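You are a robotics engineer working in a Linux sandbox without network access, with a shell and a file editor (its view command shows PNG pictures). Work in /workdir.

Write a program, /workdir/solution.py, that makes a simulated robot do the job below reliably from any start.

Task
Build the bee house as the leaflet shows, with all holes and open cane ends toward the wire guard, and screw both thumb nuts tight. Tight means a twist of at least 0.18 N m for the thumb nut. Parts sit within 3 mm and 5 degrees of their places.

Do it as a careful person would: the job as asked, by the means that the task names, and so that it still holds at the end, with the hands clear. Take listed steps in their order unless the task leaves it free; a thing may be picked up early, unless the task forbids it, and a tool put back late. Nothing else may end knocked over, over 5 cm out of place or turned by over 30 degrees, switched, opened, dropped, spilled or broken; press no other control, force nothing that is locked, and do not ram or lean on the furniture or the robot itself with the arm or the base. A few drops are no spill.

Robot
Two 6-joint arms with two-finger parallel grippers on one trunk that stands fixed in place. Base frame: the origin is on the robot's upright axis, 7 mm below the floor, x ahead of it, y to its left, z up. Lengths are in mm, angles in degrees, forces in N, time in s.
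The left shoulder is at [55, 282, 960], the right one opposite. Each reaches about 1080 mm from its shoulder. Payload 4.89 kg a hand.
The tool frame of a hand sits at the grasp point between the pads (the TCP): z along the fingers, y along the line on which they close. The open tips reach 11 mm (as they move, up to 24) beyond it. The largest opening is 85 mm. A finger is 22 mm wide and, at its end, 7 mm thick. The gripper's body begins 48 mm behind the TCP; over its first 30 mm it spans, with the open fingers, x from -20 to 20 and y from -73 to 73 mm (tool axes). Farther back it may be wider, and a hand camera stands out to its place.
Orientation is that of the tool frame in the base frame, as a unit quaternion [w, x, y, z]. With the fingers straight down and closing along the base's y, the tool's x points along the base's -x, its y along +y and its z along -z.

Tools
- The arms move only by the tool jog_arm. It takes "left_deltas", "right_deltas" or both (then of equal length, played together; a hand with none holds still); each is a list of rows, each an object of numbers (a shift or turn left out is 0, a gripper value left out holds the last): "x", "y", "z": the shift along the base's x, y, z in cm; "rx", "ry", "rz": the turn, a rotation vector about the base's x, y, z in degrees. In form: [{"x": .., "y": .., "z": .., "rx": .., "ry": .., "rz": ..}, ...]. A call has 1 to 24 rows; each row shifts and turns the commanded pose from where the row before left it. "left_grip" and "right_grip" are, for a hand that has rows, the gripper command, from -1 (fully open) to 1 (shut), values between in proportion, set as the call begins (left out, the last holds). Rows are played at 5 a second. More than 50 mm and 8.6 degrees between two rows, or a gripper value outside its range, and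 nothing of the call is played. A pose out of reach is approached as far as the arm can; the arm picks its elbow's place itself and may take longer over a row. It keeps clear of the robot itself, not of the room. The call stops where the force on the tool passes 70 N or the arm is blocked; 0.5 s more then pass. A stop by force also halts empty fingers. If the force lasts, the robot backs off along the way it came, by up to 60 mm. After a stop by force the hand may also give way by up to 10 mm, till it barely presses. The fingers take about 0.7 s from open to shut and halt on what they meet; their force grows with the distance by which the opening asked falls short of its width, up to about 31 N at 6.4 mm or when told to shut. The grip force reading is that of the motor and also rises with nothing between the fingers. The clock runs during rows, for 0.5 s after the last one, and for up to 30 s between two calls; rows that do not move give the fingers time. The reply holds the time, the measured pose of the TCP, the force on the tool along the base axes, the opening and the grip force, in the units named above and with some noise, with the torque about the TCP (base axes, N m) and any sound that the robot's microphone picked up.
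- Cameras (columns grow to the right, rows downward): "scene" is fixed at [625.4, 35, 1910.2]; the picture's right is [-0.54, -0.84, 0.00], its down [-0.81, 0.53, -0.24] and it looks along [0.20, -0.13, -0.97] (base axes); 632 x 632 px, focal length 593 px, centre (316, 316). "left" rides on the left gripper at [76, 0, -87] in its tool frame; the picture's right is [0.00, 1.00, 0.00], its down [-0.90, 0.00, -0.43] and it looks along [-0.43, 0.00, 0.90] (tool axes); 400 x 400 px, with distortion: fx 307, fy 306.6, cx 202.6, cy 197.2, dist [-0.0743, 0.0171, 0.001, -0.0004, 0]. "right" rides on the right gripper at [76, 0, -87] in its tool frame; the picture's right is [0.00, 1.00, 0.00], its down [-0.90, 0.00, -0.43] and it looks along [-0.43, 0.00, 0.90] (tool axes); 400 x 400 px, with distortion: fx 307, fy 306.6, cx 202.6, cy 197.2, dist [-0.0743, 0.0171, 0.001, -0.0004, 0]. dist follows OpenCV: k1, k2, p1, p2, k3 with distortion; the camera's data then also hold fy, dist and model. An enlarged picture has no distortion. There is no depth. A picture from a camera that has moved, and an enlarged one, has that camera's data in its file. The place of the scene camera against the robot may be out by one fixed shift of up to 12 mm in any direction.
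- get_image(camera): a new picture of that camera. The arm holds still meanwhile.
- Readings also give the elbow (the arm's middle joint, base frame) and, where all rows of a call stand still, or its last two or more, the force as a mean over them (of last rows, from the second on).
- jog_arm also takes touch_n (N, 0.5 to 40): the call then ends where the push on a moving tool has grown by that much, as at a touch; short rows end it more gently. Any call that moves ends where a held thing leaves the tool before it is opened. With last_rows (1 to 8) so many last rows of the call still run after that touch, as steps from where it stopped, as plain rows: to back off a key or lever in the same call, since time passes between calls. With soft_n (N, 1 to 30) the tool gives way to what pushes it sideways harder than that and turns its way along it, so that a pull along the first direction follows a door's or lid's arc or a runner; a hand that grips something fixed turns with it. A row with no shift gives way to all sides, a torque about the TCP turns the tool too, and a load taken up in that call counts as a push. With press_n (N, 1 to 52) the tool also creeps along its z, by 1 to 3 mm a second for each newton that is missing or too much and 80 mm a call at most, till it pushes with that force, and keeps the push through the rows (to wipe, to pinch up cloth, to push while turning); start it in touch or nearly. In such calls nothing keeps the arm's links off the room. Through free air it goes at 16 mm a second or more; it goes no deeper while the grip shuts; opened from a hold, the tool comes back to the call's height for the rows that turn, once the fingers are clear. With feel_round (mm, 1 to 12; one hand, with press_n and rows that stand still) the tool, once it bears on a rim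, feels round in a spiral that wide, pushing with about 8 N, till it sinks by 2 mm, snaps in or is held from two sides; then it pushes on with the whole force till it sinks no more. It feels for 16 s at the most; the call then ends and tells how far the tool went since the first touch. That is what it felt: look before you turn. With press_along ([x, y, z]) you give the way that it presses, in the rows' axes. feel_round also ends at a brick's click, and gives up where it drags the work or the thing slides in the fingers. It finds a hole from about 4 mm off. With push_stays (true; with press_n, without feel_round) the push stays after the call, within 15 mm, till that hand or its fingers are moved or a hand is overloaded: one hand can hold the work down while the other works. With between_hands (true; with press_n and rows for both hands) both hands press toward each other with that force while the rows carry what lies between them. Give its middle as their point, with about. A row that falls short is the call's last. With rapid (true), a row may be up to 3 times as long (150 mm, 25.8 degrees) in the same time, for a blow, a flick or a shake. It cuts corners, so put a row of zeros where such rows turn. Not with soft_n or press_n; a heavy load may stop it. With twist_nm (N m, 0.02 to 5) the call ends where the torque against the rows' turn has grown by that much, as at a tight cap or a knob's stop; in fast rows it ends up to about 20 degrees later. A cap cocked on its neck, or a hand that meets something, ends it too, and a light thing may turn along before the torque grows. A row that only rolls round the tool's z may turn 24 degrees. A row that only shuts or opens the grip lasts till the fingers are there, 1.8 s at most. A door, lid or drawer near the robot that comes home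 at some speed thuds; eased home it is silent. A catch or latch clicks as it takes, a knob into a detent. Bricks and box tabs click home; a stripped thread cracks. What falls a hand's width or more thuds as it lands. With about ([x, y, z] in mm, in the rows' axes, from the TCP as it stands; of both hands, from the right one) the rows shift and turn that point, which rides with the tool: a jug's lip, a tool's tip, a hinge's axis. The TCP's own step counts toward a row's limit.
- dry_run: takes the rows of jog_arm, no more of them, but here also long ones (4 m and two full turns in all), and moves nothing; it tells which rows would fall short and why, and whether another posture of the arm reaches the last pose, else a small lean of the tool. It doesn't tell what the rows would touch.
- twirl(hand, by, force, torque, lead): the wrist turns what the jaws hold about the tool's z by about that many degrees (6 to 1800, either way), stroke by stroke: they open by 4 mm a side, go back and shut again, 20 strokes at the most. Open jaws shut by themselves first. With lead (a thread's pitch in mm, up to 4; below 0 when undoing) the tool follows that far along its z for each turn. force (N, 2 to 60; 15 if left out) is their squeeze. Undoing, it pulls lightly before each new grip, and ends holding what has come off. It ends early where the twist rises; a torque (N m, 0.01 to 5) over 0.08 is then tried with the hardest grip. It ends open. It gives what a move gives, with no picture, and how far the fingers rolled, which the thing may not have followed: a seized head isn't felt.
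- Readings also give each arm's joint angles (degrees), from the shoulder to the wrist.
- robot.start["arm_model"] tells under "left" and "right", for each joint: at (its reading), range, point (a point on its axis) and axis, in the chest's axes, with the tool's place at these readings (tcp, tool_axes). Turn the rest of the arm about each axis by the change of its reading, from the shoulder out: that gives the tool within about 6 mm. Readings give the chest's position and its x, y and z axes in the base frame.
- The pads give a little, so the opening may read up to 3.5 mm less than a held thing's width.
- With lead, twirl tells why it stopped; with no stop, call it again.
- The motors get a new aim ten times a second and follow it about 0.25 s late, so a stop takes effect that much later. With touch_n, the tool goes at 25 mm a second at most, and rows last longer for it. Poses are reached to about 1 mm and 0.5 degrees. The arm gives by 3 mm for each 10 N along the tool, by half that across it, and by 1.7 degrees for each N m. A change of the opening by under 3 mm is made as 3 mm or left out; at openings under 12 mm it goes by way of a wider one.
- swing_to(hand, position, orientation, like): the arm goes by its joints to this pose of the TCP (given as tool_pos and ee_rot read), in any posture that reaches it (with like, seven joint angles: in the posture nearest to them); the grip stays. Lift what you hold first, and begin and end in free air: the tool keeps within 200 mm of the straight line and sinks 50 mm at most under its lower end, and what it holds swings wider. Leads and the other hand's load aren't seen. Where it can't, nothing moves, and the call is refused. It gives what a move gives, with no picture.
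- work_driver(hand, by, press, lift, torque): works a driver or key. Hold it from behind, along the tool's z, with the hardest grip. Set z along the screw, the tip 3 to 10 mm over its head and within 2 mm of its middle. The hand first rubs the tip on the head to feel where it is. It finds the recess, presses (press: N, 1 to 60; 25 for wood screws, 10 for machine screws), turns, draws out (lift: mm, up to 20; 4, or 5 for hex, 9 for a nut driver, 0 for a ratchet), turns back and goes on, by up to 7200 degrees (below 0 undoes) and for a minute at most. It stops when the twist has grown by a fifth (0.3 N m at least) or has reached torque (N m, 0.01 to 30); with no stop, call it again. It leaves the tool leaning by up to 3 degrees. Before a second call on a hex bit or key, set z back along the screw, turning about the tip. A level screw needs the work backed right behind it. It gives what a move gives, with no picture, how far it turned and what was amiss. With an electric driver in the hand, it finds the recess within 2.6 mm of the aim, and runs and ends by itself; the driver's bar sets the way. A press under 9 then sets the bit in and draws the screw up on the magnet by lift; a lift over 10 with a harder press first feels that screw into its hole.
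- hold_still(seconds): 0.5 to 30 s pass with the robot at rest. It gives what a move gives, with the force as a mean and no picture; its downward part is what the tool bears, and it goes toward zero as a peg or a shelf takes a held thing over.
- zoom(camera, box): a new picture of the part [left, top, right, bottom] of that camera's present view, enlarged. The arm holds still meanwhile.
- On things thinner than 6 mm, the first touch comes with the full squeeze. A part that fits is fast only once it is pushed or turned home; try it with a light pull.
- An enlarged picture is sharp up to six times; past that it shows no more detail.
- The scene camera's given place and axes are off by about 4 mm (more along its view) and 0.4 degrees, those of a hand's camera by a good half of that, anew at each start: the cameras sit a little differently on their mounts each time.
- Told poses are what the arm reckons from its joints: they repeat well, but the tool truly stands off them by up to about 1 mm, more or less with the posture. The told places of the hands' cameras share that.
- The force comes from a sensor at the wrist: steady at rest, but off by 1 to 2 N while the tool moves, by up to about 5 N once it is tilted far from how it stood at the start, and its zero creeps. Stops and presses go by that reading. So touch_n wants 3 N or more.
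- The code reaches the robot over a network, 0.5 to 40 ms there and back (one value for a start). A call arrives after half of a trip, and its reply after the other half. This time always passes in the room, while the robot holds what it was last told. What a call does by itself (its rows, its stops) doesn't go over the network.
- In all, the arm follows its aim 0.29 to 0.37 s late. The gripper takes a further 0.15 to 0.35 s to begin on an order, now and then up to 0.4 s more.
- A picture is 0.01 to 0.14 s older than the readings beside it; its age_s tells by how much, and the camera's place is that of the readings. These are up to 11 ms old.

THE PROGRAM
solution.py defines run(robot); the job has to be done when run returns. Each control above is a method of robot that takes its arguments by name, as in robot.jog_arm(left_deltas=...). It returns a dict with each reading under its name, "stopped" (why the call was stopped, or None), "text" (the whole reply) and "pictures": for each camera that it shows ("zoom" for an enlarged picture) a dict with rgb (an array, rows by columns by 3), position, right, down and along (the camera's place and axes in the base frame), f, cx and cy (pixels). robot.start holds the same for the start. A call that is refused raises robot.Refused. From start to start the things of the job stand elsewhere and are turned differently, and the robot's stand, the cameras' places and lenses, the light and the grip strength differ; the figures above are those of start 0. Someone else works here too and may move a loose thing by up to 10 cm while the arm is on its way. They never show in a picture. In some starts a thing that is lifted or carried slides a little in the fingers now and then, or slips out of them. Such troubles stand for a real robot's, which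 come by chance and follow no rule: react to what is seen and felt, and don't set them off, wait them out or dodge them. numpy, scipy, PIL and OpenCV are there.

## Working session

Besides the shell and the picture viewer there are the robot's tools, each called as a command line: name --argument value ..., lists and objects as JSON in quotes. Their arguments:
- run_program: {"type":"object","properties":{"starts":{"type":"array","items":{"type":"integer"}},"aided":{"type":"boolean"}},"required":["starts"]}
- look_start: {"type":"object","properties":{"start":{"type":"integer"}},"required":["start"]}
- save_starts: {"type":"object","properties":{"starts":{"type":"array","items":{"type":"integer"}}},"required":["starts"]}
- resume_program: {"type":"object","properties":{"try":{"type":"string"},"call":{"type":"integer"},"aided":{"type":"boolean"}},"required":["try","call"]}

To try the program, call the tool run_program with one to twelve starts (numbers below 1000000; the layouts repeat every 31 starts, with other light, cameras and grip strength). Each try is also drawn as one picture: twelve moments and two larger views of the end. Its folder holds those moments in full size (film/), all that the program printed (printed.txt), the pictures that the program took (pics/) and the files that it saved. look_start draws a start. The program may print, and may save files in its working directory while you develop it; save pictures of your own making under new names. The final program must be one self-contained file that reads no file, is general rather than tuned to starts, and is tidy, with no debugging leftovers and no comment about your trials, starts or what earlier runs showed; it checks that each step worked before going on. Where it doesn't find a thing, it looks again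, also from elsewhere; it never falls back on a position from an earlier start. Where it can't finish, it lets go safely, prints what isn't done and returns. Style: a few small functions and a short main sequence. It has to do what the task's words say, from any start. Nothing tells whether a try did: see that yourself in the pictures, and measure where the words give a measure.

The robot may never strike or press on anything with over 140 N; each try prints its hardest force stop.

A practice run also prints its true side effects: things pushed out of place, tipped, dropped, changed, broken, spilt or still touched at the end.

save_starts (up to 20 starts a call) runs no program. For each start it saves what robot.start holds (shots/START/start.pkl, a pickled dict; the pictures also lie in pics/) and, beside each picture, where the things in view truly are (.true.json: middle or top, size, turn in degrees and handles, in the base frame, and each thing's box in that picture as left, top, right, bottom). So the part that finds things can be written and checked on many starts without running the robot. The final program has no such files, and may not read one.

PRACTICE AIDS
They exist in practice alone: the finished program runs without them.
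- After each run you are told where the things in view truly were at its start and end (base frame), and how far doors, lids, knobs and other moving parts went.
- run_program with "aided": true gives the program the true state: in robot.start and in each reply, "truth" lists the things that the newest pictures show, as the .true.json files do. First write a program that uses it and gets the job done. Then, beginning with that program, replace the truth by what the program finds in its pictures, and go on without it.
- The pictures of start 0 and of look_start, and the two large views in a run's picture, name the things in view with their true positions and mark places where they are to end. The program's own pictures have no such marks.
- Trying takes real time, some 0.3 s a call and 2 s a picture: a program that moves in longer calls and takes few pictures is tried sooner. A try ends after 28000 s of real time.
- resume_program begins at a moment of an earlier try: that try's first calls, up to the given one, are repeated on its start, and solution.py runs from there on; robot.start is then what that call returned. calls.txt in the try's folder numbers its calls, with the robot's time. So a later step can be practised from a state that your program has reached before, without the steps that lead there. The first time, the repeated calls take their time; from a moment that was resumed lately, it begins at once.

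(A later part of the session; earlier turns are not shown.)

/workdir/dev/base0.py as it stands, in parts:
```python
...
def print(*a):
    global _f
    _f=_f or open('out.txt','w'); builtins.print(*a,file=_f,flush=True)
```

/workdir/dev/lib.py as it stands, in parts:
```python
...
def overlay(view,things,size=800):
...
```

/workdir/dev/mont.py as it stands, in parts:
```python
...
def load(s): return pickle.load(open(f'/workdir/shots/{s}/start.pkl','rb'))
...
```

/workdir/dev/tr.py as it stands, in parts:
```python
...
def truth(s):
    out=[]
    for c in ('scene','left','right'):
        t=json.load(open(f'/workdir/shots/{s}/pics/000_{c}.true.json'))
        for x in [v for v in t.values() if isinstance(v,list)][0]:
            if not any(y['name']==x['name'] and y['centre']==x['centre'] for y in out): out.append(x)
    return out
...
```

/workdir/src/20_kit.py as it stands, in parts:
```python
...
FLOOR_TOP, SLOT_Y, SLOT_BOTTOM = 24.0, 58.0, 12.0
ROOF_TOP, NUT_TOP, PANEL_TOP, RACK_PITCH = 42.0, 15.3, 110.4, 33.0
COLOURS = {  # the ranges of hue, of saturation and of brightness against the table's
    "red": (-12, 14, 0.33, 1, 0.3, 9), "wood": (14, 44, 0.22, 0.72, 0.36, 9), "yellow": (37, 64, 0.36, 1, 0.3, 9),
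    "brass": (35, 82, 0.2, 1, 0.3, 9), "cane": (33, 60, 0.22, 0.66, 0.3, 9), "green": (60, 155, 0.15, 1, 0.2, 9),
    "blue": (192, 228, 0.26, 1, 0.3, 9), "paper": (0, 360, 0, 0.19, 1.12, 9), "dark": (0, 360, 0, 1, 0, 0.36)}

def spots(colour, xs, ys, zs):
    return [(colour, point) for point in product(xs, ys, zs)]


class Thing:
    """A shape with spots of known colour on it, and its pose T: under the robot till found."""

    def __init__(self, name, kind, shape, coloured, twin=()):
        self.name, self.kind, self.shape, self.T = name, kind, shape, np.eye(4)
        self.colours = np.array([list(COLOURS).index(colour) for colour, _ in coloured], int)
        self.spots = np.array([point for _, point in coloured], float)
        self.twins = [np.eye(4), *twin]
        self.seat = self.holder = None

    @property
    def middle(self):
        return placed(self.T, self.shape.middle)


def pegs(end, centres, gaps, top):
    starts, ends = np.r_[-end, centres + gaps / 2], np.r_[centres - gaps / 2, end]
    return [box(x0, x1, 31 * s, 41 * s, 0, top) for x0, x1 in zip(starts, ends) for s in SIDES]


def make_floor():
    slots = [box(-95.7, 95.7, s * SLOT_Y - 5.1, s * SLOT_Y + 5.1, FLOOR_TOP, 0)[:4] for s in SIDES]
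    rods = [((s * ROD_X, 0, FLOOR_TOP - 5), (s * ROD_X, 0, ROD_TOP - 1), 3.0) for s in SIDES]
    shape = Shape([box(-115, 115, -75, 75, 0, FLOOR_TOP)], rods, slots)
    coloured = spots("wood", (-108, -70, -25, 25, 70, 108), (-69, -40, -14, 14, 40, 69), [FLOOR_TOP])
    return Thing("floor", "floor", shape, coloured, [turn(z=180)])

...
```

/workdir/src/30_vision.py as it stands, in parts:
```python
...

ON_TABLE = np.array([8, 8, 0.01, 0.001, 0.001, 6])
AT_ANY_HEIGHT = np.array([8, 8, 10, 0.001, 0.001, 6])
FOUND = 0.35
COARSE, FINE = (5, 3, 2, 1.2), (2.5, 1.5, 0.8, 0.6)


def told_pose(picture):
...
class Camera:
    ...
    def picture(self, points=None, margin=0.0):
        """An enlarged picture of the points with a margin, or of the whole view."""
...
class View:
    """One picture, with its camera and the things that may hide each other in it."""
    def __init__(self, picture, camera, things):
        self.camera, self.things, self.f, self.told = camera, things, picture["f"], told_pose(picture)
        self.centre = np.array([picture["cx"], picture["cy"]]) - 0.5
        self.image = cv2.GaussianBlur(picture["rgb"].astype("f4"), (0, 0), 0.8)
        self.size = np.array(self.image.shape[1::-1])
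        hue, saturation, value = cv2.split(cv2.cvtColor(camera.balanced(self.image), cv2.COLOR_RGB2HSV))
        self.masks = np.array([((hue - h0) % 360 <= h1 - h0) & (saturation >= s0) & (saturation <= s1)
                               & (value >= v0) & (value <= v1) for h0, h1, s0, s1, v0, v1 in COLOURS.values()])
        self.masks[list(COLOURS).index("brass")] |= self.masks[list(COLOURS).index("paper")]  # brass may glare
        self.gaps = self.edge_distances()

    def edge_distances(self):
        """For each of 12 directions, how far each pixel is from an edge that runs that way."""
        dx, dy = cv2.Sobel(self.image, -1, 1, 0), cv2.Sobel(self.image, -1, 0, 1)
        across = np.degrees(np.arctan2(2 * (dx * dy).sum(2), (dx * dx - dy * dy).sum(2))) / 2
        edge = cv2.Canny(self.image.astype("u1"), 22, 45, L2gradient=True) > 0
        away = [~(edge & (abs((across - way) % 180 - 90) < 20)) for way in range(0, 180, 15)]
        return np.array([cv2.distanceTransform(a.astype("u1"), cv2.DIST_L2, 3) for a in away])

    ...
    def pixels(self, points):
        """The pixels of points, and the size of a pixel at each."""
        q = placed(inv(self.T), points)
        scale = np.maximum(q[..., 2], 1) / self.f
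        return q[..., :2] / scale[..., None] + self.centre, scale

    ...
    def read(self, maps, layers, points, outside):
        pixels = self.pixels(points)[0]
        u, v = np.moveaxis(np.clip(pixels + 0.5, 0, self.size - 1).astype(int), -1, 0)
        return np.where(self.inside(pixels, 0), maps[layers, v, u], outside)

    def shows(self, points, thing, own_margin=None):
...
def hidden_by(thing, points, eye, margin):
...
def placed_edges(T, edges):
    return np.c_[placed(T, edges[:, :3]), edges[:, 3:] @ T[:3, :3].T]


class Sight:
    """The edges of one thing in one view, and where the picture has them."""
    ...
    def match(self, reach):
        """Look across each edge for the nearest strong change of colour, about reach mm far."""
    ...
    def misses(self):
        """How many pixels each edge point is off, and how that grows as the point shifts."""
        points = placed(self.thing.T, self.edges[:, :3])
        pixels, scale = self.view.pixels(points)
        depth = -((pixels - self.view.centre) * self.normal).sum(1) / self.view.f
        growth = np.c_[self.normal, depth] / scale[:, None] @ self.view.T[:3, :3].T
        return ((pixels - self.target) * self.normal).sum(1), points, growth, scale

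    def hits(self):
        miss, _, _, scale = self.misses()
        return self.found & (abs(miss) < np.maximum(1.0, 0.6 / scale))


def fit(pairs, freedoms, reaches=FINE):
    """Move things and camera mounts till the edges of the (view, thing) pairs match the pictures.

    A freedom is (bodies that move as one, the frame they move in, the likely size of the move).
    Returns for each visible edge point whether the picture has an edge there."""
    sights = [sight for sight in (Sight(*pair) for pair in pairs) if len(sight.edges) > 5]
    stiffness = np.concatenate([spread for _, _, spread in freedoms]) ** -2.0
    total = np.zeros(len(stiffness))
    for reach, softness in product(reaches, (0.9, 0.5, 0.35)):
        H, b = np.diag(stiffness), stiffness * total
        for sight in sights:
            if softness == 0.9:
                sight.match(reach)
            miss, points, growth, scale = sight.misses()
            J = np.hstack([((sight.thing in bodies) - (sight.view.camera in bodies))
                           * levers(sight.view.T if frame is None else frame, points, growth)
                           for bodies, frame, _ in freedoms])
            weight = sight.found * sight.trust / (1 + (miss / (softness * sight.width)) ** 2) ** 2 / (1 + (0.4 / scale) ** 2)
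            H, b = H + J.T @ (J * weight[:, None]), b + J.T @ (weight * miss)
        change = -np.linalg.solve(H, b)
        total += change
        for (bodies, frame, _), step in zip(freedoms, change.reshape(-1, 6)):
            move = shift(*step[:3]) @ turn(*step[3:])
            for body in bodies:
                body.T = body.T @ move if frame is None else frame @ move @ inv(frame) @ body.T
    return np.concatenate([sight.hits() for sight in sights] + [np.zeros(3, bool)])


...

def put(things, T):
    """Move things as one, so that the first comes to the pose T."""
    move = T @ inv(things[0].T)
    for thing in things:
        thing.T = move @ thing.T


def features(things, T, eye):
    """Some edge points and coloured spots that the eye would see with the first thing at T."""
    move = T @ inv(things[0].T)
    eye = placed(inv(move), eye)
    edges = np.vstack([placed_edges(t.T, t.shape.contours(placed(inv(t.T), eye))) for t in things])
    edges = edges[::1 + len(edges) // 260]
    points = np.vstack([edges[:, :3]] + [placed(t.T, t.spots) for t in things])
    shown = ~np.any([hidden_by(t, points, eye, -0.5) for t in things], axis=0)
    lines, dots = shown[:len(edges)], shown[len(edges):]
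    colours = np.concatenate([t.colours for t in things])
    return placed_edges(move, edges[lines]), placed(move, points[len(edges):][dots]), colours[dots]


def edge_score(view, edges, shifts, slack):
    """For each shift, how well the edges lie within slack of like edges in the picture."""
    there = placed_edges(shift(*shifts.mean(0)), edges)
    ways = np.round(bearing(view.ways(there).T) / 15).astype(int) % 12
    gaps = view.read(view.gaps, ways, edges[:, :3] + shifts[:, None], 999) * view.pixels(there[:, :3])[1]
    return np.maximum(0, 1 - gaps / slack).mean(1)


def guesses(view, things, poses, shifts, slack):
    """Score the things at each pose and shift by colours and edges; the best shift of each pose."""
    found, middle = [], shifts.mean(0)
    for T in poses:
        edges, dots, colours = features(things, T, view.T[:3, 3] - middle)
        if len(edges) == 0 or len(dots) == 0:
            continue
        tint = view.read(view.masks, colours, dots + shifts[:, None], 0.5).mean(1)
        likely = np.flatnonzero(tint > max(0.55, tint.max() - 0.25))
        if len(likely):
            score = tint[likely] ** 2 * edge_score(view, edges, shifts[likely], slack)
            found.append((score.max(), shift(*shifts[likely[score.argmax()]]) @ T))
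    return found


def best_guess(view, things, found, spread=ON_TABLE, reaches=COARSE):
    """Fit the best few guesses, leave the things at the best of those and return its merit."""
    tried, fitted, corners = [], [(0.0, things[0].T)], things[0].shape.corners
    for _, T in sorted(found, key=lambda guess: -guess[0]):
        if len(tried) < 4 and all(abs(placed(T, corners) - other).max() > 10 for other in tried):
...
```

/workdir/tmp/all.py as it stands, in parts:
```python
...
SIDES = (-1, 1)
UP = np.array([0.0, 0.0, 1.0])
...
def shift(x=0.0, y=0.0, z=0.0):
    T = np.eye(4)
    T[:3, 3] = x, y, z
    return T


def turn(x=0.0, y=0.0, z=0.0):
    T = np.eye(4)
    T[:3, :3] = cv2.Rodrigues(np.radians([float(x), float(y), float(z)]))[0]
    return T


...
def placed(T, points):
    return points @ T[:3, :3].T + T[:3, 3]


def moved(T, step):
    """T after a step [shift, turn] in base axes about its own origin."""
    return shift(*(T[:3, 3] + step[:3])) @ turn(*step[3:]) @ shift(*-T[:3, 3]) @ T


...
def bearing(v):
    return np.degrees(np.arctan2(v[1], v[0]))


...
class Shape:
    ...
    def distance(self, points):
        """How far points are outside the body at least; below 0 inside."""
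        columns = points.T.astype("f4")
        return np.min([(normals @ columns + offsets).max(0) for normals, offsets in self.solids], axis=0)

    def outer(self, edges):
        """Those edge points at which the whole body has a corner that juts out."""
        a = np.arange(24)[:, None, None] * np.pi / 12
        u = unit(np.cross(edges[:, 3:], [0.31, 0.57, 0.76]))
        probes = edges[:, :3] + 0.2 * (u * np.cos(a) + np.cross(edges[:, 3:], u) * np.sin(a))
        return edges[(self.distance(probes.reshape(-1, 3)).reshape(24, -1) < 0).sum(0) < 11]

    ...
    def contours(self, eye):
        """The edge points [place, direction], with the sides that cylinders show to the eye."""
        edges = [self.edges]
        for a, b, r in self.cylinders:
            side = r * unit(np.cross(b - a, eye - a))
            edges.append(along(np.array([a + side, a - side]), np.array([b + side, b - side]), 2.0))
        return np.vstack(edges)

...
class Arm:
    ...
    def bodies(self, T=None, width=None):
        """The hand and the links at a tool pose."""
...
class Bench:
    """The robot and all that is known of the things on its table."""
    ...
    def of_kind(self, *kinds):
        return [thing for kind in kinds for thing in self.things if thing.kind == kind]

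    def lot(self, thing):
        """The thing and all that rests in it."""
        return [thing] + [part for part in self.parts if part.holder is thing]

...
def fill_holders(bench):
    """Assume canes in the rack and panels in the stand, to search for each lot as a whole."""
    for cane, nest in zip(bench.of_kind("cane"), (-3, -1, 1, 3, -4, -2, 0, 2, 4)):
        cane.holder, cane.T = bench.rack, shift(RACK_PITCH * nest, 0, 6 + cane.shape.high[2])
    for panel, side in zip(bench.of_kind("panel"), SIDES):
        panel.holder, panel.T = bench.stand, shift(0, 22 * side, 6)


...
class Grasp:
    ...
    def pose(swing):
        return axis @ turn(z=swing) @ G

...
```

```bash
cd /workdir && cat dev/build.sh dev/lib.py dev/state.py dev/wrap.py dev/ev.py dev/pics.py tmp/study2.py; ls runs; ls runs/015_start73 | head -20
```

```text
#!/bin/bash
# build.sh final | dev [probe.py]
cd /workdir
if [ "$1" = final ]; then cat src/*.py | grep -v '^\s*note(' > solution.py; else cat src/*.py dev/state.py $2 dev/wrap.py > solution.py; fi
python -m py_compile solution.py && wc -l solution.py
import sys,glob,pickle,time; sys.path.insert(0,'/workdir/dev')
exec(compile(''.join(open(f).read() for f in sorted(glob.glob('/workdir/src/*.py'))),'/workdir/tmp/all.py','exec'))
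open('/workdir/tmp/all.py','w').write(''.join(open(f).read() for f in sorted(glob.glob('/workdir/src/*.py'))))
from tr import truth; from mont import load
from show import grid as tiles, last
np.set_printoptions(suppress=True,precision=2,linewidth=200)
def overlay(view,things,size=800):
    k=size/view.size[0]; im=cv2.resize(view.image,(size,size),interpolation=cv2.INTER_CUBIC).clip(0,255).astype('u1')
    for t in things:
        if t.T is None: continue
        s=Sight(view,t)
        if len(s.edges)<3: continue
        s.match(.8)
        for q,h in zip(view.pixels(placed(t.T,s.edges[:,:3]))[0],s.hits()): cv2.circle(im,tuple((((q+.5)*k-.5)*16).astype(int)),20,(0,255,255) if h else (255,0,255),-1,cv2.LINE_AA,4)
    return im
def note(*a): print(*a)
def rundir(tag):
    if tag=='-': return last()
    return sorted(glob.glob(f'/workdir/runs/{tag}'.replace(':','_start')) or glob.glob(f'/workdir/runs/{tag}_*') or glob.glob(f'/workdir/runs/*_{tag}'))[-1]
def records(tag):
    out=[]
    with open(rundir(tag)+'/rec.pkl','rb') as f:
        while True:
            try: out.append(pickle.load(f))
            except EOFError: return out
def decoded(r): return dict(r,pictures={c:dict(p,rgb=cv2.imdecode(p['rgb'],1)) for c,p in r['pictures'].items()})
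class End(BaseException): pass
class Replay:
    class Refused(Exception): pass
    def __init__(s,tag,stop=None):
        s.L=records(tag); s.start=decoded(s.L[0][2]); s.i=0; s.stop=stop or len(s.L)-1
    def __getattr__(s,n):
        def call(**k):
            if s.i>=s.stop: raise End
            s.i+=1
            if s.L[s.i][0]!=n: print('diverged at',s.i,n,s.L[s.i][0]); raise End
            return decoded(s.L[s.i][2])
        return call
def all_views(tag,only=None):
    r=Replay(tag); b=Bench(r); out=[]; TR=[]
    for i,(n,k,rep) in enumerate(r.L):
        for x in rep.get('truth') or []:
            if not any(y['name']==x['name'] and y['centre']==x['centre'] for y in TR): TR.append(x)
        if 'left_tool_pos' in rep:
            for a in b.arms: a.read(rep)
        if n=='zoom' and (only is None or i in only):
            cam={'scene':b.scene,'left':b.arms[0].camera,'right':b.arms[1].camera}[k['camera']]
            v=View(decoded(rep)['pictures']['zoom'],cam,b.things+[x for a in b.arms for x in a.bodies()]); v.i=i
            if cam.arm: v.tool,v.w=cam.arm.T,cam.arm.width
            out.append(v)
    return b,out,TR
def vec(T): return np.r_[T[:3,3],turn_of(T)]
def layout(s):
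    class R: start=load(s)
    b=Bench(R); TR=truth(s); used=[]
    for t in b.things: t.T=None
    for t in b.things:
        for x in TR:
            if t.name.split()[-1] in x['name'] and abs(x['size'][2]-(t.shape.high-t.shape.low)[2])<1.6 and x not in used:
                used.append(x); t.T=shift(*x['centre'])@turn(z=x['yaw'])@shift(*-t.shape.middle); break
    C=pickle.load(open(f'/workdir/tmp/coarse{s}.pkl','rb')); D=dict(C)
    off=np.median([t.T[:3,3]-D[t.name][:3,3] for t in b.of_kind('tray','floor') if D[t.name] is not None and t.T is not None],0); b.table=740+off[2]
    for t in b.things:
        for i,(n,T) in enumerate(C):
            if n==t.name and T is not None and t.T is None: t.T=shift(*off)@T; C[i]=(n,None); break
    cs=[c for c in b.of_kind('cane') if c.T is not None]
    if len(cs)==9: b.rack.T=shift(*np.mean([c.T[:2,3] for c in cs],0),b.table)@turn(z=bearing(cs[0].T[:3,0]))
    g,p=b.of_kind('panel')
    if p.T is not None:
        k=np.sign((b.stand.T[:3,3]-p.T[:3,3])@p.T[:3,1]) if b.stand.T is not None else -1
        g.T=p.T@shift(y=44*k); b.stand.T=p.T@shift(0,22*k,-6)
    for c in cs: c.holder=b.rack
    g.holder=p.holder=b.stand
    for a in b.arms: a.T=a.aim=a.home
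    keep=b.things; b.things=[t for t in keep if t.T is not None]; b.mark_area(); b.things=keep
    for t in b.things: t.T=np.eye(4) if t.T is None else t.T
    return b
exec(open('/workdir/dev/state.py').read())
def states(tag):
    out={}
    with open(rundir(tag)+'/states.pkl','rb') as f:
        while True:
            try: i,s=pickle.load(f); out[i]=s
            except EOFError: return out
records=lru_cache(4)(records); states=lru_cache(4)(states)
@lru_cache(4)
def bench_of(tag): return Bench(Replay(tag))
def moment(tag,*calls):
    b=bench_of(tag); _restore(b,states(tag)[calls[-1]]); L=records(tag); vs=[]
    for i in calls:
        cam={'scene':b.scene,'left':b.arms[0].camera,'right':b.arms[1].camera}[L[i][1]['camera']]
        vs.append(View(decoded(L[i][2])['pictures']['zoom'],cam,b.things+[x for a in b.arms for x in a.bodies()]))
    return b,cam.arm,vs
def restate(tag):
    ns={}; src=open(rundir(tag)+'/solution.py').read().split('# ---- development recorder')[0]; exec(src,ns); ns['note']=lambda *a:None
    r=Replay(tag); look=ns['Bench'].look; f=open(rundir(tag)+'/states.pkl','wb')
    def looked(b,*a,**k):
        v=look(b,*a,**k); pickle.dump((r.i,_dump(b)),f); f.flush(); return v
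    ns['Bench'].look=looked
    try: ns['run'](r)
    except (End,Exception) as e: print('ended',r.i,repr(e))

def _dump(b):
    ix = lambda t: None if t is None else b.things.index(t)
    return dict(things=[(t.T, ix(t.holder)) for t in b.things], table=b.table, area=b.area and b.area.corners[:, :2],
                cams=[(c.T, c.cast, c.fixing, dict(c.lens, rgb=[0] * len(c.lens['rgb']))) for c in [b.scene] + [a.camera for a in b.arms]],
                arms=[(a.T, a.aim, a.width, ix(a.held), a.grasp) for a in b.arms])
def _restore(b, s):
    th = lambda i: None if i is None else b.things[i]
    for t, (T, h) in zip(b.things, s['things']): t.T, t.holder = T, th(h)
    b.table = s['table']
    if s['area'] is not None: b.area = Shape([prism(s['area'][ConvexHull(s['area']).vertices], 2, -9, 9)])
    for c, v in zip([b.scene] + [a.camera for a in b.arms], s['cams']): c.T, c.cast, c.fixing, c.lens = v
    for a, v in zip(b.arms, s['arms']): a.T, a.aim, a.width, a.held, a.grasp = *v[:3], th(v[3]), v[4]


# ---- development recorder
import pickle, traceback, builtins, time as _time
_out = []
def note(*a):
    if not _out: _out.append(open('out.txt', 'w'))
    np.set_printoptions(suppress=True, precision=2, linewidth=200)
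    builtins.print('[%d %.0fs]' % (len(_Rec.log), _Rec.now), *a, file=_out[0], flush=True)
class _Rec:
    log, now = [], 0
    def __init__(s, robot):
        s._r, s.start, s.Refused = robot, robot.start, robot.Refused
        s._f = open('rec.pkl', 'wb'); s._put('start', {}, robot.start); _Rec.log = []
    def _put(s, n, k, r):
        r = dict(r); r['pictures'] = {c: dict(p, rgb=cv2.imencode('.png', p['rgb'])[1]) for c, p in (r.get('pictures') or {}).items()}
        pickle.dump((n, k, r), s._f); s._f.flush(); _Rec.log.append(n); _Rec.now = r.get('time', _Rec.now)
    def __getattr__(s, n):
        def call(**k):
            r = getattr(s._r, n)(**k); s._put(n, k, r); return r
        return call
_look, _states = Bench.look, []
def _looked(b, *a, **k):
    v = _look(b, *a, **k)
    if not _states: _states.append(open('states.pkl', 'wb'))
    pickle.dump((len(_Rec.log), _dump(b)), _states[0]); _states[0].flush()
    return v
Bench.look = _looked
_run = run
def run(robot):
    t, c = _time.time(), _time.process_time(); _out.clear(); _states.clear()
    try: _run(_Rec(robot))
    except Exception: note(traceback.format_exc()); print(traceback.format_exc()[-250:])
    print('real %.0f s, cpu %.0f s, calls %d' % (_time.time() - t, _time.process_time() - c, len(_Rec.log)))
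import sys,glob,re
for d in sorted(glob.glob(f'/workdir/runs/{sys.argv[1]}_*')):
    print('==',d.split('/')[-1]); 
    for l in open(d+'/out.txt'):
        l=re.sub(r' +',' ',l.rstrip()).replace('[ ','[').replace('; the commanded pose is now the measured one','')
        v=[[float(x) for x in g.split()] for g in re.findall(r'\[([-\d. e]+)\]',l)]
        show=any(k in l for k in ('TROUBLE','GIVE UP','FIND','Error','ODD'))
        if ' in hand ' in l: m=float(re.findall(r' (\d\.\d+)',l)[0]); show|=m<.55 or max(map(abs,v[0]))>2 or max(map(abs,v[1]))>1.5
        if 'seated?' in l: m=float(re.findall(r' (\d\.\d+)',l)[0]); show|=m<.55 or max(map(abs,v[0]))>1.7 or max(map(abs,v[1]))>2
        if 'pregrasp' in l: m=float(re.findall(r' (\d\.\d+)',l)[0]); show|=m<.65 or max(map(abs,v[0]))>2
        if show: print(l[:190])
from lib import *
ims=[];labs=[]
for a in sys.argv[3:]:
    tag,idx=a.split('=') if '=' in a else (a,None); L=records(tag)
    ks=[k for k in (eval('np.r_['+idx+']') if idx else range(1,len(L))) if k<len(L) and L[k][0]=='zoom']
    ims+=[decoded(L[k][2])['pictures']['zoom']['rgb'] for k in ks]; labs+=[f"{tag} {k} {L[k][1]['camera'][0]}" for k in ks]
tiles(ims,'/workdir/tmp/a.png',int(sys.argv[1]),int(sys.argv[2]),labs)
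import sys; sys.path.insert(0,'dev')
import lib
from lib import *
lib.note=lambda *a:None
def hooks():
    return [Grasp((x, s * 28, 31), 90 + flip, lean, 60, abs(x)/15) for s in SIDES for x in (-15,0,15) for flip in (0,180) for lean in (-36,-24,24,36)]
for s in eval(sys.argv[1]):
    b=layout(s); t0=time.time(); out=[]
    pick={p:holds(b,p,p.T,seat_grasps(b,p)) for p in b.parts}; t1=time.time()-t0
    steps=np.repeat([(x,y,0,0,0,a) for x in range(-96,13,12) for y in range(-96,97,24) for a in range(-84,85,14)],2,0).astype(float)
    F=np.array([moved(b.floor.T,d)@turn(z=180*k) for k,d in enumerate(steps)])
    ok=free_spots(b,b.floor,F,5)|~steps.any(1); steps,F=steps[ok],F[ok]
    far=(norm(steps[:,:2],axis=1)>49)|(abs(steps[:,5])>29)
    c=building_costs(b,F,pick)+norm(steps[:,:2],axis=1)/25+abs(steps[:,5])/15+6*steps.any(1)+30*far
    try: k,arm,g,T=sliding_way(b,b.floor,steps,c,grasps_of(b.floor))
    except Trouble as e: print(s,e); continue
    b.floor.T=F[k]; t2=time.time()-t0
    for p in b.parts:
        w=direct_way(b,p); tag=''
        if not w and p.T[2,3]>1:
            r=relay_way(b,p)
            if r: p.T,p.holder=r[3],None; w=direct_way(b,p); tag=r[0].name[0]+'>'
        if w:
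            like,arm,g,T=w; like.T,like.holder=p.T,p.holder
            out.append(tag+arm.name[0].upper()+'%d'%round(np.degrees(np.arccos(-g.G[2,2].clip(-1,1)))))
        else: out.append(tag+('XXX' if p.T[2,3]>1 else '?'))
        p.T,p.holder=b.floor.T@p.seat,b.floor
    print('%2d'%s,'%3d %3d %3d |'%tuple(steps[k,[0,1,5]]),' '.join(out),'%.0f %.0f %.0fs'%(t1,t2,time.time()-t0),flush=True)
002_start1
004_start0
005_start0
006_start0
007_start0
008_start0
009_start0
010_start0
010_start2
011_start31
011_start32
011_start33
011_start34
011_start35
011_start36
011_start37
011_start38
011_start39
011_start40
011_start41
011_start42
012_start0
012_start6
013_start0
013_start6
014_start0
014_start11
014_start7
015_start62
015_start63
015_start64
015_start65
015_start67
015_start68
015_start69
015_start73
015_start74
015_start75
015_start76
015_start78
calls.txt
film
film.png
out.txt
pics
printed.txt
rec.pkl
solution.py
states.pkl
```

View /workdir/start0/pics/000_scene.png

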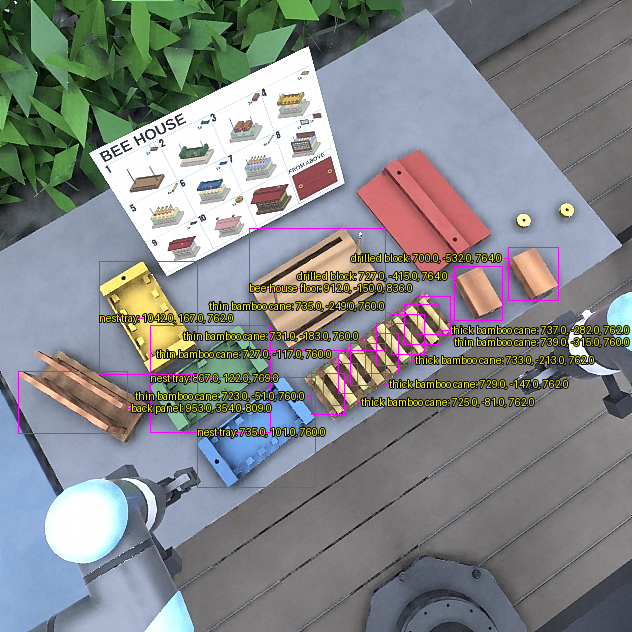

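```bash
cd /workdir && export OMP_NUM_THREADS=1 OPENBLAS_NUM_THREADS=1 && grep -h -E "TROUBLE|FIND" runs/015_*/out.txt /dev/null -H | sed 's/runs.015_start//; s/.out.txt//' | cut -c1-200; grep -E "TROUBLE|FIND" runs/014_*/out.txt | cut -c1-200; cat dev/coarse.py dev/show.py dev/tr.py; cd dev && python pics.py 2 632 015:75=1:5 015:78=1:5
```

```text
62:[84 208s] TROUBLE green tray the right arm stopped short (stopped in row 8 (right hand): the held thing left the tool; the commanded pose is now the measured one) [865.82 123.15 981.51]
62:[91 220s] FIND green tray 0.8125 [865.82 123.15 981.51] [868.53 122.39 769.77]
62:[125 297s] TROUBLE drilled block the right arm stopped short (stopped in row 9 (right hand): the held thing left the tool; the commanded pose is now the measured one) [ 728.13 -411.11  936.02]
62:[131 306s] FIND drilled block 0.7540106951871658 [ 728.13 -411.11  936.02] [ 725.27 -411.4   764.77]
62:[152 351s] TROUBLE drilled block the drilled block is not where it was [ 700.16 -531.32  764.77]
62:[157 361s] FIND drilled block 0.8021390374331551 [ 700.16 -531.32  764.77] [ 724.12 -452.11  764.77]
62:[411 874s] TROUBLE thin cane the right arm stopped short (stopped in row 7 (right hand): the held thing left the tool; the commanded pose is now the measured one) [709.68  31.1  951.4 ]
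62:[418 886s] FIND thin cane 0.7572270671834624 [709.68  31.1  951.4 ] [711.89  29.58 754.27]
62:[621 1301s] TROUBLE back panel the back panel does not go into its place [ 954.51 -149.68  941.69]
63:[135 323s] TROUBLE yellow tray the fingers met something at the yellow tray [976.98  78.41 756.77]
64:[103 237s] TROUBLE drilled block the drilled block is not where it was [ 674.38 -352.34  748.69]
64:[109 249s] FIND drilled block 0.7967914438502673 [ 674.38 -352.34  748.69] [ 648.65 -405.74  748.69]
64:[187 390s] TROUBLE yellow tray the fingers met something at the yellow tray [ 875.73 -166.74  817.6 ]
65:[216 489s] TROUBLE blue tray the blue tray is not where it was [631.36 297.72 746.83]
65:[221 499s] FIND blue tray 0.8687116564417178 [631.36 297.72 746.83] [722.04 342.4  746.83]
65:[229 517s] TROUBLE blue tray the left arm stopped short (stopped in row 8 (left hand): the held thing left the tool; the commanded pose is now the measured one) [721.94 342.24 789.31]
65:[235 527s] FIND blue tray 0.8269938650306748 [721.94 342.24 789.31] [721.02 340.34 746.83]
65:[366 792s] TROUBLE back panel the left arm stopped short (stopped in row 8 (left hand): the held thing left the tool; the commanded pose is now the measured one) [776.44 573.39 838.47]
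65:[372 801s] FIND back panel 0.4763779527559055 [776.44 573.39 838.47] [733.71 159.7  789.53]
65:[433 893s] TROUBLE roof the roof does not go into its place [864.17 128.46 948.34]
67:[133 319s] TROUBLE yellow tray the fingers met something at the yellow tray [976.73  79.8  747.6 ]
68:[118 292s] TROUBLE yellow tray the right arm stopped short (None) [990.76  15.17 762.23]
69:[604 1202s] TROUBLE roof the roof does not go into its place [863.2  -54.2  951.87]
73:[66 166s] FIND drilled block 0.5860339506172839 [832.94 435.37 761.91] [ 750.43 -415.87  761.91]
73:[504 1026s] TROUBLE roof the roof does not go into its place [ 865.92 -113.69  957.16]
74:[136 327s] TROUBLE yellow tray the left arm stopped short (stopped in row 7 (left hand): the held thing left the tool; the commanded pose is now the measured one) [936.65 294.16 948.29]
74:[143 339s] FIND yellow tray 0.8845618915159944 [936.65 294.16 948.29] [936.18 293.65 746.51]
74:[371 795s] TROUBLE thin cane the thin cane is out of reach [790.48  29.41 844.81]
74:[406 858s] TROUBLE wire guard the left arm stopped short (stopped in row 5 (left hand): the held thing left the tool; the commanded pose is now the measured one) [838.76  98.46 828.83]
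74:[413 870s] FIND wire guard 0.21168733478045954 [838.76  98.46 828.83] [707.17 371.79 786.71]
74:[444 931s] TROUBLE back panel the fingers missed the back panel [854.73 -15.85 810.19]
74:[492 1014s] TROUBLE roof the roof does not go into its place [845.72  41.02 943.25]
75:[68 172s] FIND thumb nut 0.7469879518072289 [867.39 917.29 742.15] [873.21 922.02 742.15]
76:[125 293s] TROUBLE yellow tray the fingers met something at the yellow tray [960.41 106.8  758.1 ]
78:[77 183s] FIND blue tray 0.01619631901840491 [755.12 167.39 753.8 ] [767.4   97.98 753.8 ]
runs/014_start0/out.txt:[136 312s] TROUBLE the green tray does not go into its place
runs/014_start7/out.txt:[125 320s] TROUBLE the drilled block is not where it was
runs/014_start7/out.txt:[308 669s] TROUBLE the right arm stopped short (stopped in row 6 (right hand): the held thing left the tool; the commanded pose is now the measured one)
from lib import *
out={};ims=[]
for s in eval(sys.argv[1]):
    t0=time.time(); p=load(s)['pictures']['scene']; TH=[]; v=View(p,Mount(),TH); T=truth(s); res=[]
    G=[[make_leaflet()],[make_roof()],[make_tray('green',44,2,72,52,17)],[make_tray('yellow',30,4,35,18,15.5)],[make_tray('blue',25,5,29,13,14.5)],[make_floor()],
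       [make_rack()]+[make_cane('c',7.8) for i in range(9)],[make_stand(),make_panel('p',0),make_panel('p',0)],[make_block()],[make_block()],[make_nut()],[make_nut()]]
    for g in G:
        g[0].T=np.eye(4)
        for i,t in enumerate(g[1:]): t.T=shift(33*(i-4),0,13.8) if t.kind=='cane' else shift(0,44*i-22,6)
        m=search_table(v,g,740); TH+=g; res.append('%s %.2f'%(g[0].name[:5],m))
        if m<.25:
            for t in g: t.T=None
    print(s,' '.join(res),'%.1fs'%(time.time()-t0),flush=True)
    out[s]=[(t.name,t.T) for t in TH]; ims.append(overlay(v,TH))
    pickle.dump(out[s],open(f'/workdir/tmp/coarse{s}.pkl','wb')); cv2.imwrite(f'/workdir/tmp/coarse{s}.png',ims[-1][...,::-1])
import sys,pickle,cv2,numpy as np,glob
def last(): return sorted(glob.glob('/workdir/runs/*'))[-1]
def grid(ims,out,cols,size,tags=None):
    o=[]
    for k,i in enumerate(ims):
        i=cv2.resize(np.ascontiguousarray(i),(size,size),interpolation=cv2.INTER_CUBIC if size>i.shape[0] else cv2.INTER_AREA)
        if tags: cv2.putText(i,tags[k],(4,16),0,.5,(255,255,0),1)
        o.append(i)
    while len(o)%cols: o.append(np.zeros_like(o[0]))
    cv2.imwrite(out,np.vstack([np.hstack(o[k:k+cols]) for k in range(0,len(o),cols)])[...,::-1])
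if __name__=='__main__':
    d=last() if sys.argv[1]=='-' else glob.glob(f'/workdir/runs/{sys.argv[1]}_*')[0]
    L=pickle.load(open(d+'/log.pkl','rb'))
    ks=[int(a) for a in sys.argv[4:]] or range(len(L))
    grid([L[k]['rgb'] for k in ks],'/workdir/tmp/a.png',int(sys.argv[2]),int(sys.argv[3]),[f"{k} {L[k]['tag']}" for k in ks])
import json,pickle,numpy as np
def truth(s):
    out=[]
    for c in ('scene','left','right'):
        t=json.load(open(f'/workdir/shots/{s}/pics/000_{c}.true.json'))
        for x in [v for v in t.values() if isinstance(v,list)][0]:
            if not any(y['name']==x['name'] and y['centre']==x['centre'] for y in out): out.append(x)
    return out
if __name__=='__main__':
  names=set()
  for s in range(40):
    T=truth(s)
    names|={(x['name'],tuple(x['size'])) for x in T}
    f=lambda x:'(%4d %4d %4d)'%(x['centre'][0],x['centre'][1],x['yaw'])
    g=lambda n,h=None:' '.join(f(x) for x in T if x['name']==n and (h is None or x['size'][2]==h))
    cs=sorted([x for x in T if 'cane' in x['name']],key=lambda x:-x['centre'][1])
    print('%2d'%s,'F',g('bee house floor'),'G',g('nest tray',44),'Y',g('nest tray',30),'B',g('nest tray',25),'bl',g('drilled block'),'P',g('back panel'),'C',f(cs[0]),f(cs[-1]),''.join(('T' if 'thick' in x['name'] else 't')+('+' if x['yaw']>0 else '-') for x in cs))
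  print(names)
  for s in range(40):
    d=pickle.load(open(f'/workdir/shots/{s}/start.pkl','rb'));p=d['pictures']['scene'];l=d['pictures']['left']
    print(s,p['position'],p['along'],p['f'],p['rgb'].shape,p.get('dist'),'|',d['left_tool_pos'],d['right_tool_pos'],d['left_ee_rot'],d['right_ee_rot'],l['f'],l['cx'],l['cy'],l['position']-d['left_tool_pos'],l['along'],d['chest position'])
```

View /workdir/tmp/a.png

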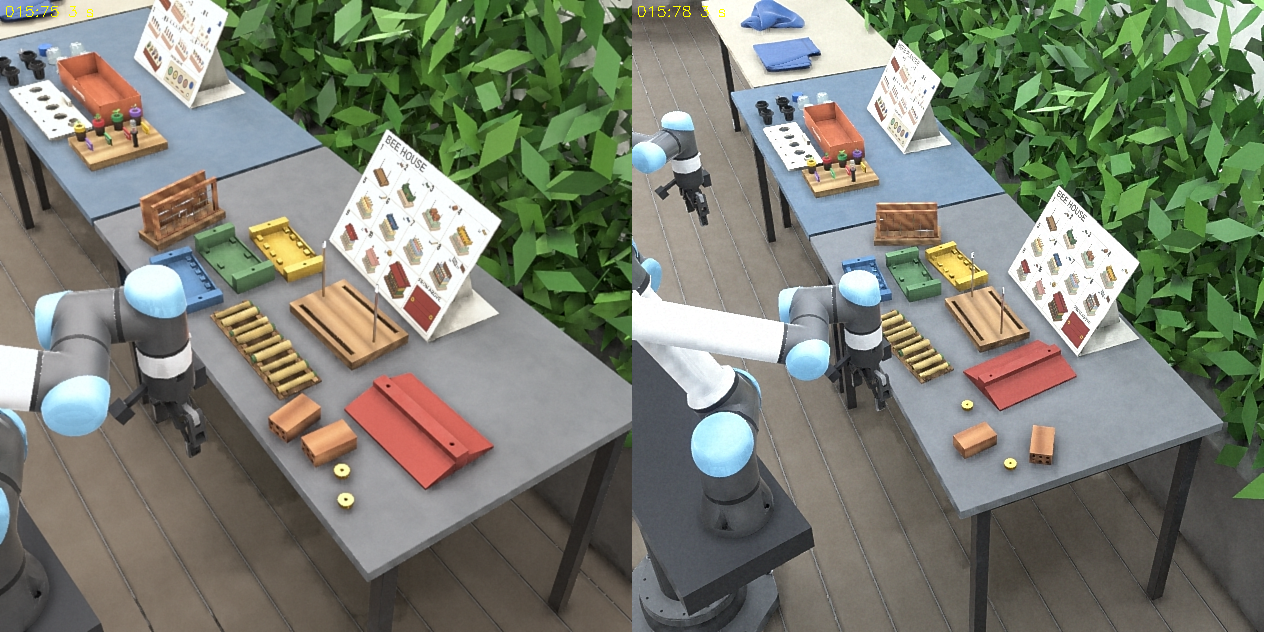

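```bash
cd /workdir && python --version && cp -r src tmp/src_015 && python - <<'EOF'
import re
p='src/20_kit.py'; s=open(p).read()
s=s.replace('"yellow": (37, 64, 0.36, 1, 0.3, 9)','"yellow": (37, 66, 0.25, 1, 0.3, 9)').replace('"cane": (33, 60, 0.22, 0.66, 0.3, 9)','"cane": (31, 64, 0.15, 0.68, 0.3, 9)').replace('"green": (60, 155, 0.15, 1, 0.2, 9)','"green": (58, 160, 0.13, 1, 0.2, 9)').replace('"dark": (0, 360, 0, 1, 0, 0.36)','"dark": (0, 360, 0, 1, 0, 0.42)')
s=s.replace('''        return placed(self.T, self.shape.middle)

''','''        return placed(self.T, self.shape.middle)


def corners_of(things):
    return np.vstack([placed(thing.T, thing.shape.corners) for thing in things])


def put(things, T):
    """Move things as one, so that the first comes to the pose T."""
    move = T @ inv(things[0].T)
    for thing in things:
        thing.T = move @ thing.T

''',1)
s=s.replace('''and its pose T: under the robot till found."""''','''and its pose T."""''').replace("name, kind, shape, np.eye(4)","name, kind, shape, NOWHERE")
s=s.replace('''ROOF_TOP, NUT_TOP, PANEL_TOP, RACK_PITCH = 42.0, 15.3, 110.4, 33.0
''','''ROOF_TOP, NUT_TOP, PANEL_END, PANEL_TOP, RACK_PITCH = 42.0, 15.3, 95.0, 110.4, 33.0
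NOWHERE = np.eye(4)  # the pose of what has not been found: under the robot, in nothing's way
''')
open(p,'w').write(s)

p='src/30_vision.py'; s=open(p).read()
a=s.index('def put(things, T):'); s=s[:a]
s=s.replace('''AT_ANY_HEIGHT = np.array([8, 8, 10, 0.001, 0.001, 6])
FOUND = 0.35
COARSE, FINE = (5, 3, 2, 1.2), (2.5, 1.5, 0.8, 0.6)
''','''AT_ANY_HEIGHT = np.array([8, 8, 10, 0.001, 0.001, 6])
ANYHOW = np.array([8, 8, 8, 5, 5, 6])
COARSE, FINE, CLOSE = (5, 3, 2, 1.2), (3, 2.5, 1.5, 0.8, 0.6), (1.2, 0.8, 0.6, 0.5)  # how far fits look for edges
FOUND = 0.4  # the least merit of a true match
''').replace("ON_TABLE = np.array([8, 8, 0.01, 0.001, 0.001, 6])","ON_TABLE = np.array([8, 8, 0.01, 0.001, 0.001, 6])  # how far a fit is likely to shift and turn a thing")
s=s.replace('''        self.gaps = self.edge_distances()

    def edge_distances(self):
        """For each of 12 directions, how far each pixel is from an edge that runs that way."""
''','''        self.known = np.zeros(self.image.shape[:2], "u1")
        self.gaps = self.edge_distances()

    def ignore(self, things):
        """Let the edges of these things no longer count as a sign of anything else."""
        for thing in things:
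            for edge in placed_edges(thing.T, Sight(self, thing).edges):
                ends, scale = self.pixels(edge[:3] + np.outer(SIDES, edge[3:]))
                cv2.polylines(self.known, [ends.round().astype("i4")], False, 1, max(2, round(2.5 / scale[0])))
        self.gaps = self.edge_distances()

    def edge_distances(self):
        """For each of 12 directions, how far each pixel is from an edge that runs that way."""
''')
s=s.replace('''22, 45, L2gradient=True) > 0''','''22, 45, L2gradient=True) > 255 * self.known''')
s=s.replace('''        miss, _, _, scale = self.misses()
        return self.found & (abs(miss) < np.maximum(1.0, 0.6 / scale))
''','''        """For each edge point, whether the picture has an edge there."""
        self.match(0.8)
        miss, points, _, scale = self.misses()
        known = self.view.read(self.view.known[None], 0, points, 0)
        return self.found & (abs(miss) < np.maximum(1.0, 0.6 / scale)) & (known == 0)


def sights_of(pairs):
    return [sight for sight in (Sight(*pair) for pair in pairs) if len(sight.edges) > 5]


def merit_of(views, things):
    """From 0 to 1: how well the things' edges and colours match the views."""
    hits, tints = [hit for sight in sights_of(product(views, things)) for hit in sight.hits()], []
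    for view, thing in product(views, things):
        points = placed(thing.T, thing.spots)
        shown = view.shows(points, thing, -0.5)
        tints += list(view.read(view.masks, thing.colours[shown], points[shown], 0))
    return sum(hits) / (len(hits) + 8) * (sum(tints) + 0.5) / (len(tints) + 1)
''')
s=s.replace('''the likely size of the move).
    Returns for each visible edge point whether the picture has an edge there."""
    sights = [sight for sight in (Sight(*pair) for pair in pairs) if len(sight.edges) > 5]
''','''the likely size of the move)."""
    sights = sights_of(pairs)
''')
s=s.replace('''    return np.concatenate([sight.hits() for sight in sights] + [np.zeros(3, bool)])
''','')
s+='''def features(things, T, eye):
    """Some edge points and coloured spots that the eye would see with the first thing at T."""
    move = T @ inv(things[0].T)
    eye = placed(inv(move), eye)
    edges = np.vstack([placed_edges(t.T, t.shape.contours(placed(inv(t.T), eye))) for t in things])
    edges = edges[::1 + len(edges) // 260]
    points = np.vstack([edges[:, :3]] + [placed(t.T, t.spots) for t in things])
    shown = ~np.any([hidden_by(t, points, eye, -0.5) for t in things], axis=0)
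    lines, dots = shown[:len(edges)], shown[len(edges):]
    colours = np.concatenate([t.colours for t in things])
    return placed_edges(move, edges[lines]), placed(move, points[len(edges):][dots]), colours[dots]


def edge_score(view, edges, shifts, slack):
    """For each shift, how well the edges lie within slack of like edges in the picture."""
    there = placed_edges(shift(*shifts.mean(0)), edges)
    ways = np.round(bearing(view.ways(there).T) / 15).astype(int) % 12
    gaps = view.read(view.gaps, ways, edges[:, :3] + shifts[:, None], 999) * view.pixels(there[:, :3])[1]
    return np.maximum(0, 1 - gaps / slack).sum(1) / (len(edges) + 1)


def guesses(views, things, poses, shifts, slack):
    """Score the things at each pose and shift by colours and edges; the best shift of each pose."""
    found = []
    for T in poses:
        seen = [(view, *features(things, T, view.T[:3, 3] - shifts.mean(0))) for view in views]
        tints = np.hstack([view.read(view.masks, colours, dots + shifts[:, None], 0.5) for view, _, dots, colours in seen])
        tint = tints.sum(1) / max(1, tints.shape[1])
        likely = np.flatnonzero(tint > max(0.5, tint.max() - 0.25))
        if len(likely):
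            score = tint[likely] ** 2 * sum(edge_score(view, edges, shifts[likely], slack) for view, edges, _, _ in seen)
            found.append((score.max(), shift(*shifts[likely[score.argmax()]]) @ T))
    return found


def keep_best(things, found):
    """Leave the things at the best of some (merit, pose) and return that merit."""
    merit, T = max(found, key=lambda guess: guess[0], default=(0.0, things[0].T))
    put(things, T)
    return merit


def refined(views, things, T, spread, reaches=FINE):
    """Fit the things, beginning at the pose T.  Returns (merit, pose)."""
    put(things, T)
    fit(product(views, things), [(things, T @ shift(*things[0].shape.middle), spread)], reaches)
    return merit_of(views, things), things[0].T


def best_guess(views, things, found, spread=ON_TABLE, reaches=COARSE):
    """Fit the best few guesses, leave the things at the best of those and return its merit."""
    chosen, corners = [], things[0].shape.corners
    for _, T in sorted(found, key=lambda guess: -guess[0]):
        if len(chosen) < 4 and all(abs(placed(T - other, corners)).max() > 10 for other in chosen):
            chosen.append(T)
    return keep_best(things, [refined(views, things, T, spread, reaches) for T in chosen])


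def grid(xs, ys, zs=(0.0,)):
    return np.stack(np.meshgrid(xs, ys, zs), -1).reshape(-1, 3).astype(float)


def likely_places(view, thing, table, stacked):
    """Where the thing's colour shows over the bare table or, if stacked, on top of other things."""
    step = 3 if thing.kind in ("nut", "cane", "panel") else 5
    places = grid(np.arange(450, 1300, step), np.arange(-830, 830, step), table + np.arange(0, 170 if stacked else 1, 6))
    tops = places + UP * np.median(thing.spots[:, 2] - thing.shape.low[2])
    main = np.flatnonzero(np.bincount(thing.colours) > len(thing.colours) / 4)
    mask = cv2.dilate(view.masks[main].any(0).astype("u1"), np.ones((5, 5)))
    likely = view.read(mask[None], 0, tops, 0) > 0
    places, tops = places[likely], tops[likely]
    gaps = np.full(len(places), 99.0)
    for other in view.things:
        near = norm(places - other.middle, axis=1) < other.shape.radius + 9
        if other.name not in ("robot", "leaflet"):
            gaps[near] = np.minimum(gaps[near], other.shape.distance(placed(inv(other.T), places[near])))
    likely = (places[:, 2] == table) | (gaps < 5) if stacked else gaps > 5
    likely[likely] = view.shows(tops[likely], thing)
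    return places[likely]


def search_table(view, things, table, stacked=False):
    """Search all of the table that the view shows, away from the things that are known already."""
    first = things[0]
    put(things, NOWHERE)
    places = likely_places(view, first, table, stacked)
    yaws = [0] if first.kind == "nut" else np.arange(-180, 180 if first.kind in ("cane", "block") else 0, 4)
    poses = [turn(z=yaw) @ shift(z=-first.shape.low[2]) for yaw in yaws]
    cells = np.unique(places // [200, 200, 9999], axis=0, return_inverse=True)[1].ravel()
    groups = [places[cells == cell] for cell in set(cells) if (cells == cell).sum() > 6]
    found = [guess for group in groups for guess in guesses([view], things, poses, group, 8)]
    return best_guess([view], things, found, ANYHOW if stacked else ON_TABLE)


def search_near(views, things, spread=ON_TABLE):
    """Search level, within 35 mm of where the things are thought to be."""
    poses = [moved(things[0].T, np.r_[0, 0, 0, 0, 0, yaw]) for yaw in np.arange(-6, 7, 2)]
    offsets = np.linspace(-35, 35, 29)
    return best_guess(views, things, guesses(views, things, poses, grid(offsets, offsets), 6), spread)


def search_freely(views, things):
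    """Search at any height and tilt, by ever smaller random steps."""
    thing, random = things[0], np.random.default_rng(0)
    for size in (1, 0.7, 0.45, 0.3, 0.2):
        turns = np.vstack([0 * UP, random.uniform(-size, size, (24, 3)) * [22, 22 * (thing.kind != "cane"), 10]])
        found = guesses(views, things, [thing.T @ turn(*t) for t in turns], random.uniform(-size, size, (1500, 3)) * 25, 1 + 8 * size)
        keep_best(things, found)
    return best_guess(views, things, found, ANYHOW)
'''
open(p,'w').write(s)
EOF
cat > dev/coarse.py <<'EOF'
from lib import *
import lib
for s in eval(sys.argv[1]):
    class R: start=load(s)
    t0=time.time(); b=Bench(R); fill_holders(b); T=truth(s); res=[]
    v=View(R.start['pictures']['scene'],b.scene,b.things+[x for a in b.arms for x in a.bodies()])
    for t in [b.leaflet,*b.of_kind("roof", "tray", "floor"), b.rack, b.stand, *b.of_kind("block", "nut")]:
        m=search_table(v,b.lot(t),740.); tr=[x for x in T if t.name.split()[-1] in x['name']]
        d=min([norm(np.subtract(x['centre'],t.middle)[:2]) for x in tr],default=None)
        res.append('%s%2d%s'%(t.name[0],m*100,' ' if d is None or d<30 else '!'))
        if m<FOUND: put(b.lot(t),NOWHERE)
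    print('%6d'%s,' '.join(res),'%.0fs'%(time.time()-t0),flush=True)
    cv2.imwrite(f'/workdir/tmp/co{s}.png',overlay(v,b.things,632)[...,::-1])
EOF
export OMP_NUM_THREADS=1 OPENBLAS_NUM_THREADS=1; cd dev; (python coarse.py "range(0,16)" > ../tmp/o1 2>&1 &  python coarse.py "range(16,32)" > ../tmp/o2 2>&1; wait); cat ../tmp/o1 ../tmp/o2
```

```text
Python 3.13.15
     0 l52  r83  g86  y96  b89  f90  c75  p77  d95  d88  t87  t82  29s
     1 l50  r91  g76  y82  b90  f89  c71  p82  d84  d38! t84  t83  25s
     2 l74  r86  g79  y86  b95  f91  c79  p57  d94  d88  t91  t90  20s
     3 l64  r95  g79  y93  b91  f90  c74  p73  d70! d43! t83  t80  28s
     4 l61  r95  g88  y85  b95  f86  c75  p90  d87  d89  t92  t84  33s
     5 l51  r96  g81  y83  b83  f93  c71  p53  d60! d60! t81  t80  34s
     6 l63  r96  g82  y83  b88  f91  c73  p86  d98  d83  t78  t45  26s
     7 l73  r97  g89  y91  b91  f84  c75  p91  d93  d82  t92  t92  31s
     8 l63  r95  g83  y90  b88  f94  c74  p63  d97  d90  t83  t85  31s
     9 l82  r85  g85  y89  b86  f89  c64  p83  d96  d91  t87  t81  37s
    10 l52  r94  g85  y86  b87  f93  c71  p64  d93  d56! t90  t86  29s
    11 l68  r84  g83  y74  b74  f91  c70  p62  d75  d52! t80  t86  28s
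    12 l89  r69  g80  y87  b 0! f86  c81  p42  d93  d80  t89  t81  38s
    13 l71  r96  g77  y90  b90  f89  c79  p52  d96  d91  t92  t46  26s
    14 l81  r91  g80  y90  b84  f91  c67  p70  d88  d45! t64  t52  27s
    15 l60  r94  g82  y78  b80  f93  c72  p89  d85  d70  t81  t80  37s
    16 l99  r85  g84  y89  b92  f92  c74  p82  d96  d90  t84  t78  36s
    17 l63  r98  g80  y87  b77  f94  c73  p86  d96  d93  t87  t83  44s
    18 l54  r91  g83  y90  b82  f84  c70  p76  d67! d62! t76  t54  24s
    19 l71  r88  g82  y87  b88  f88  c72  p89  d97  d97  t75  t47  28s
    20 l61  r86  g78  y88  b89  f89  c76  p67  d84  d83  t92  t92  31s
    21 l54  r82  g80  y89  b89  f94  c76  p28  d61! d47! t86  t51  32s
    22 l60  r97  g84  y94  b91  f86  c76  p66  d86  d84  t87  t84  26s
    23 l78  r89  g79  y86  b83  f91  c70  p82  d92  d91  t85  t80  28s
    24 l87  r89  g85  y83  b77  f91  c73  p82  d91  d62! t86  t79  20s
    25 l50  r96  g81  y84  b88  f86  c71  p88  d92  d57! t84  t81  24s
    26 l54  r95  g80  y92  b96  f93  c77  p84  d94  d83  t89  t89  27s
    27 l57  r85  g88  y88  b89  f91  c74  p94  d98  d90  t88  t57  23s
    28 l77  r96  g80  y85  b90  f84  c70  p83  d97  d47! t80  t48  24s
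    29 l52  r90  g86  y90  b87  f90  c70  p89  d90  d87  t84  t80  24s
    30 l61  r81  g75  y81  b75  f94  c68  p84  d86  d59! t48  t46  22s
    31 l67  r84  g73  y58! b77  f81  c58  p46  d93  d94  t90  t89  20s
```

```bash
cd /workdir/dev && python -c "
from show import *
grid([cv2.imread(f'/workdir/tmp/co{s}.png')[...,::-1] for s in (3,18,21,31)],'/workdir/tmp/a.png',2,632)"
```

```text
(no output)
```

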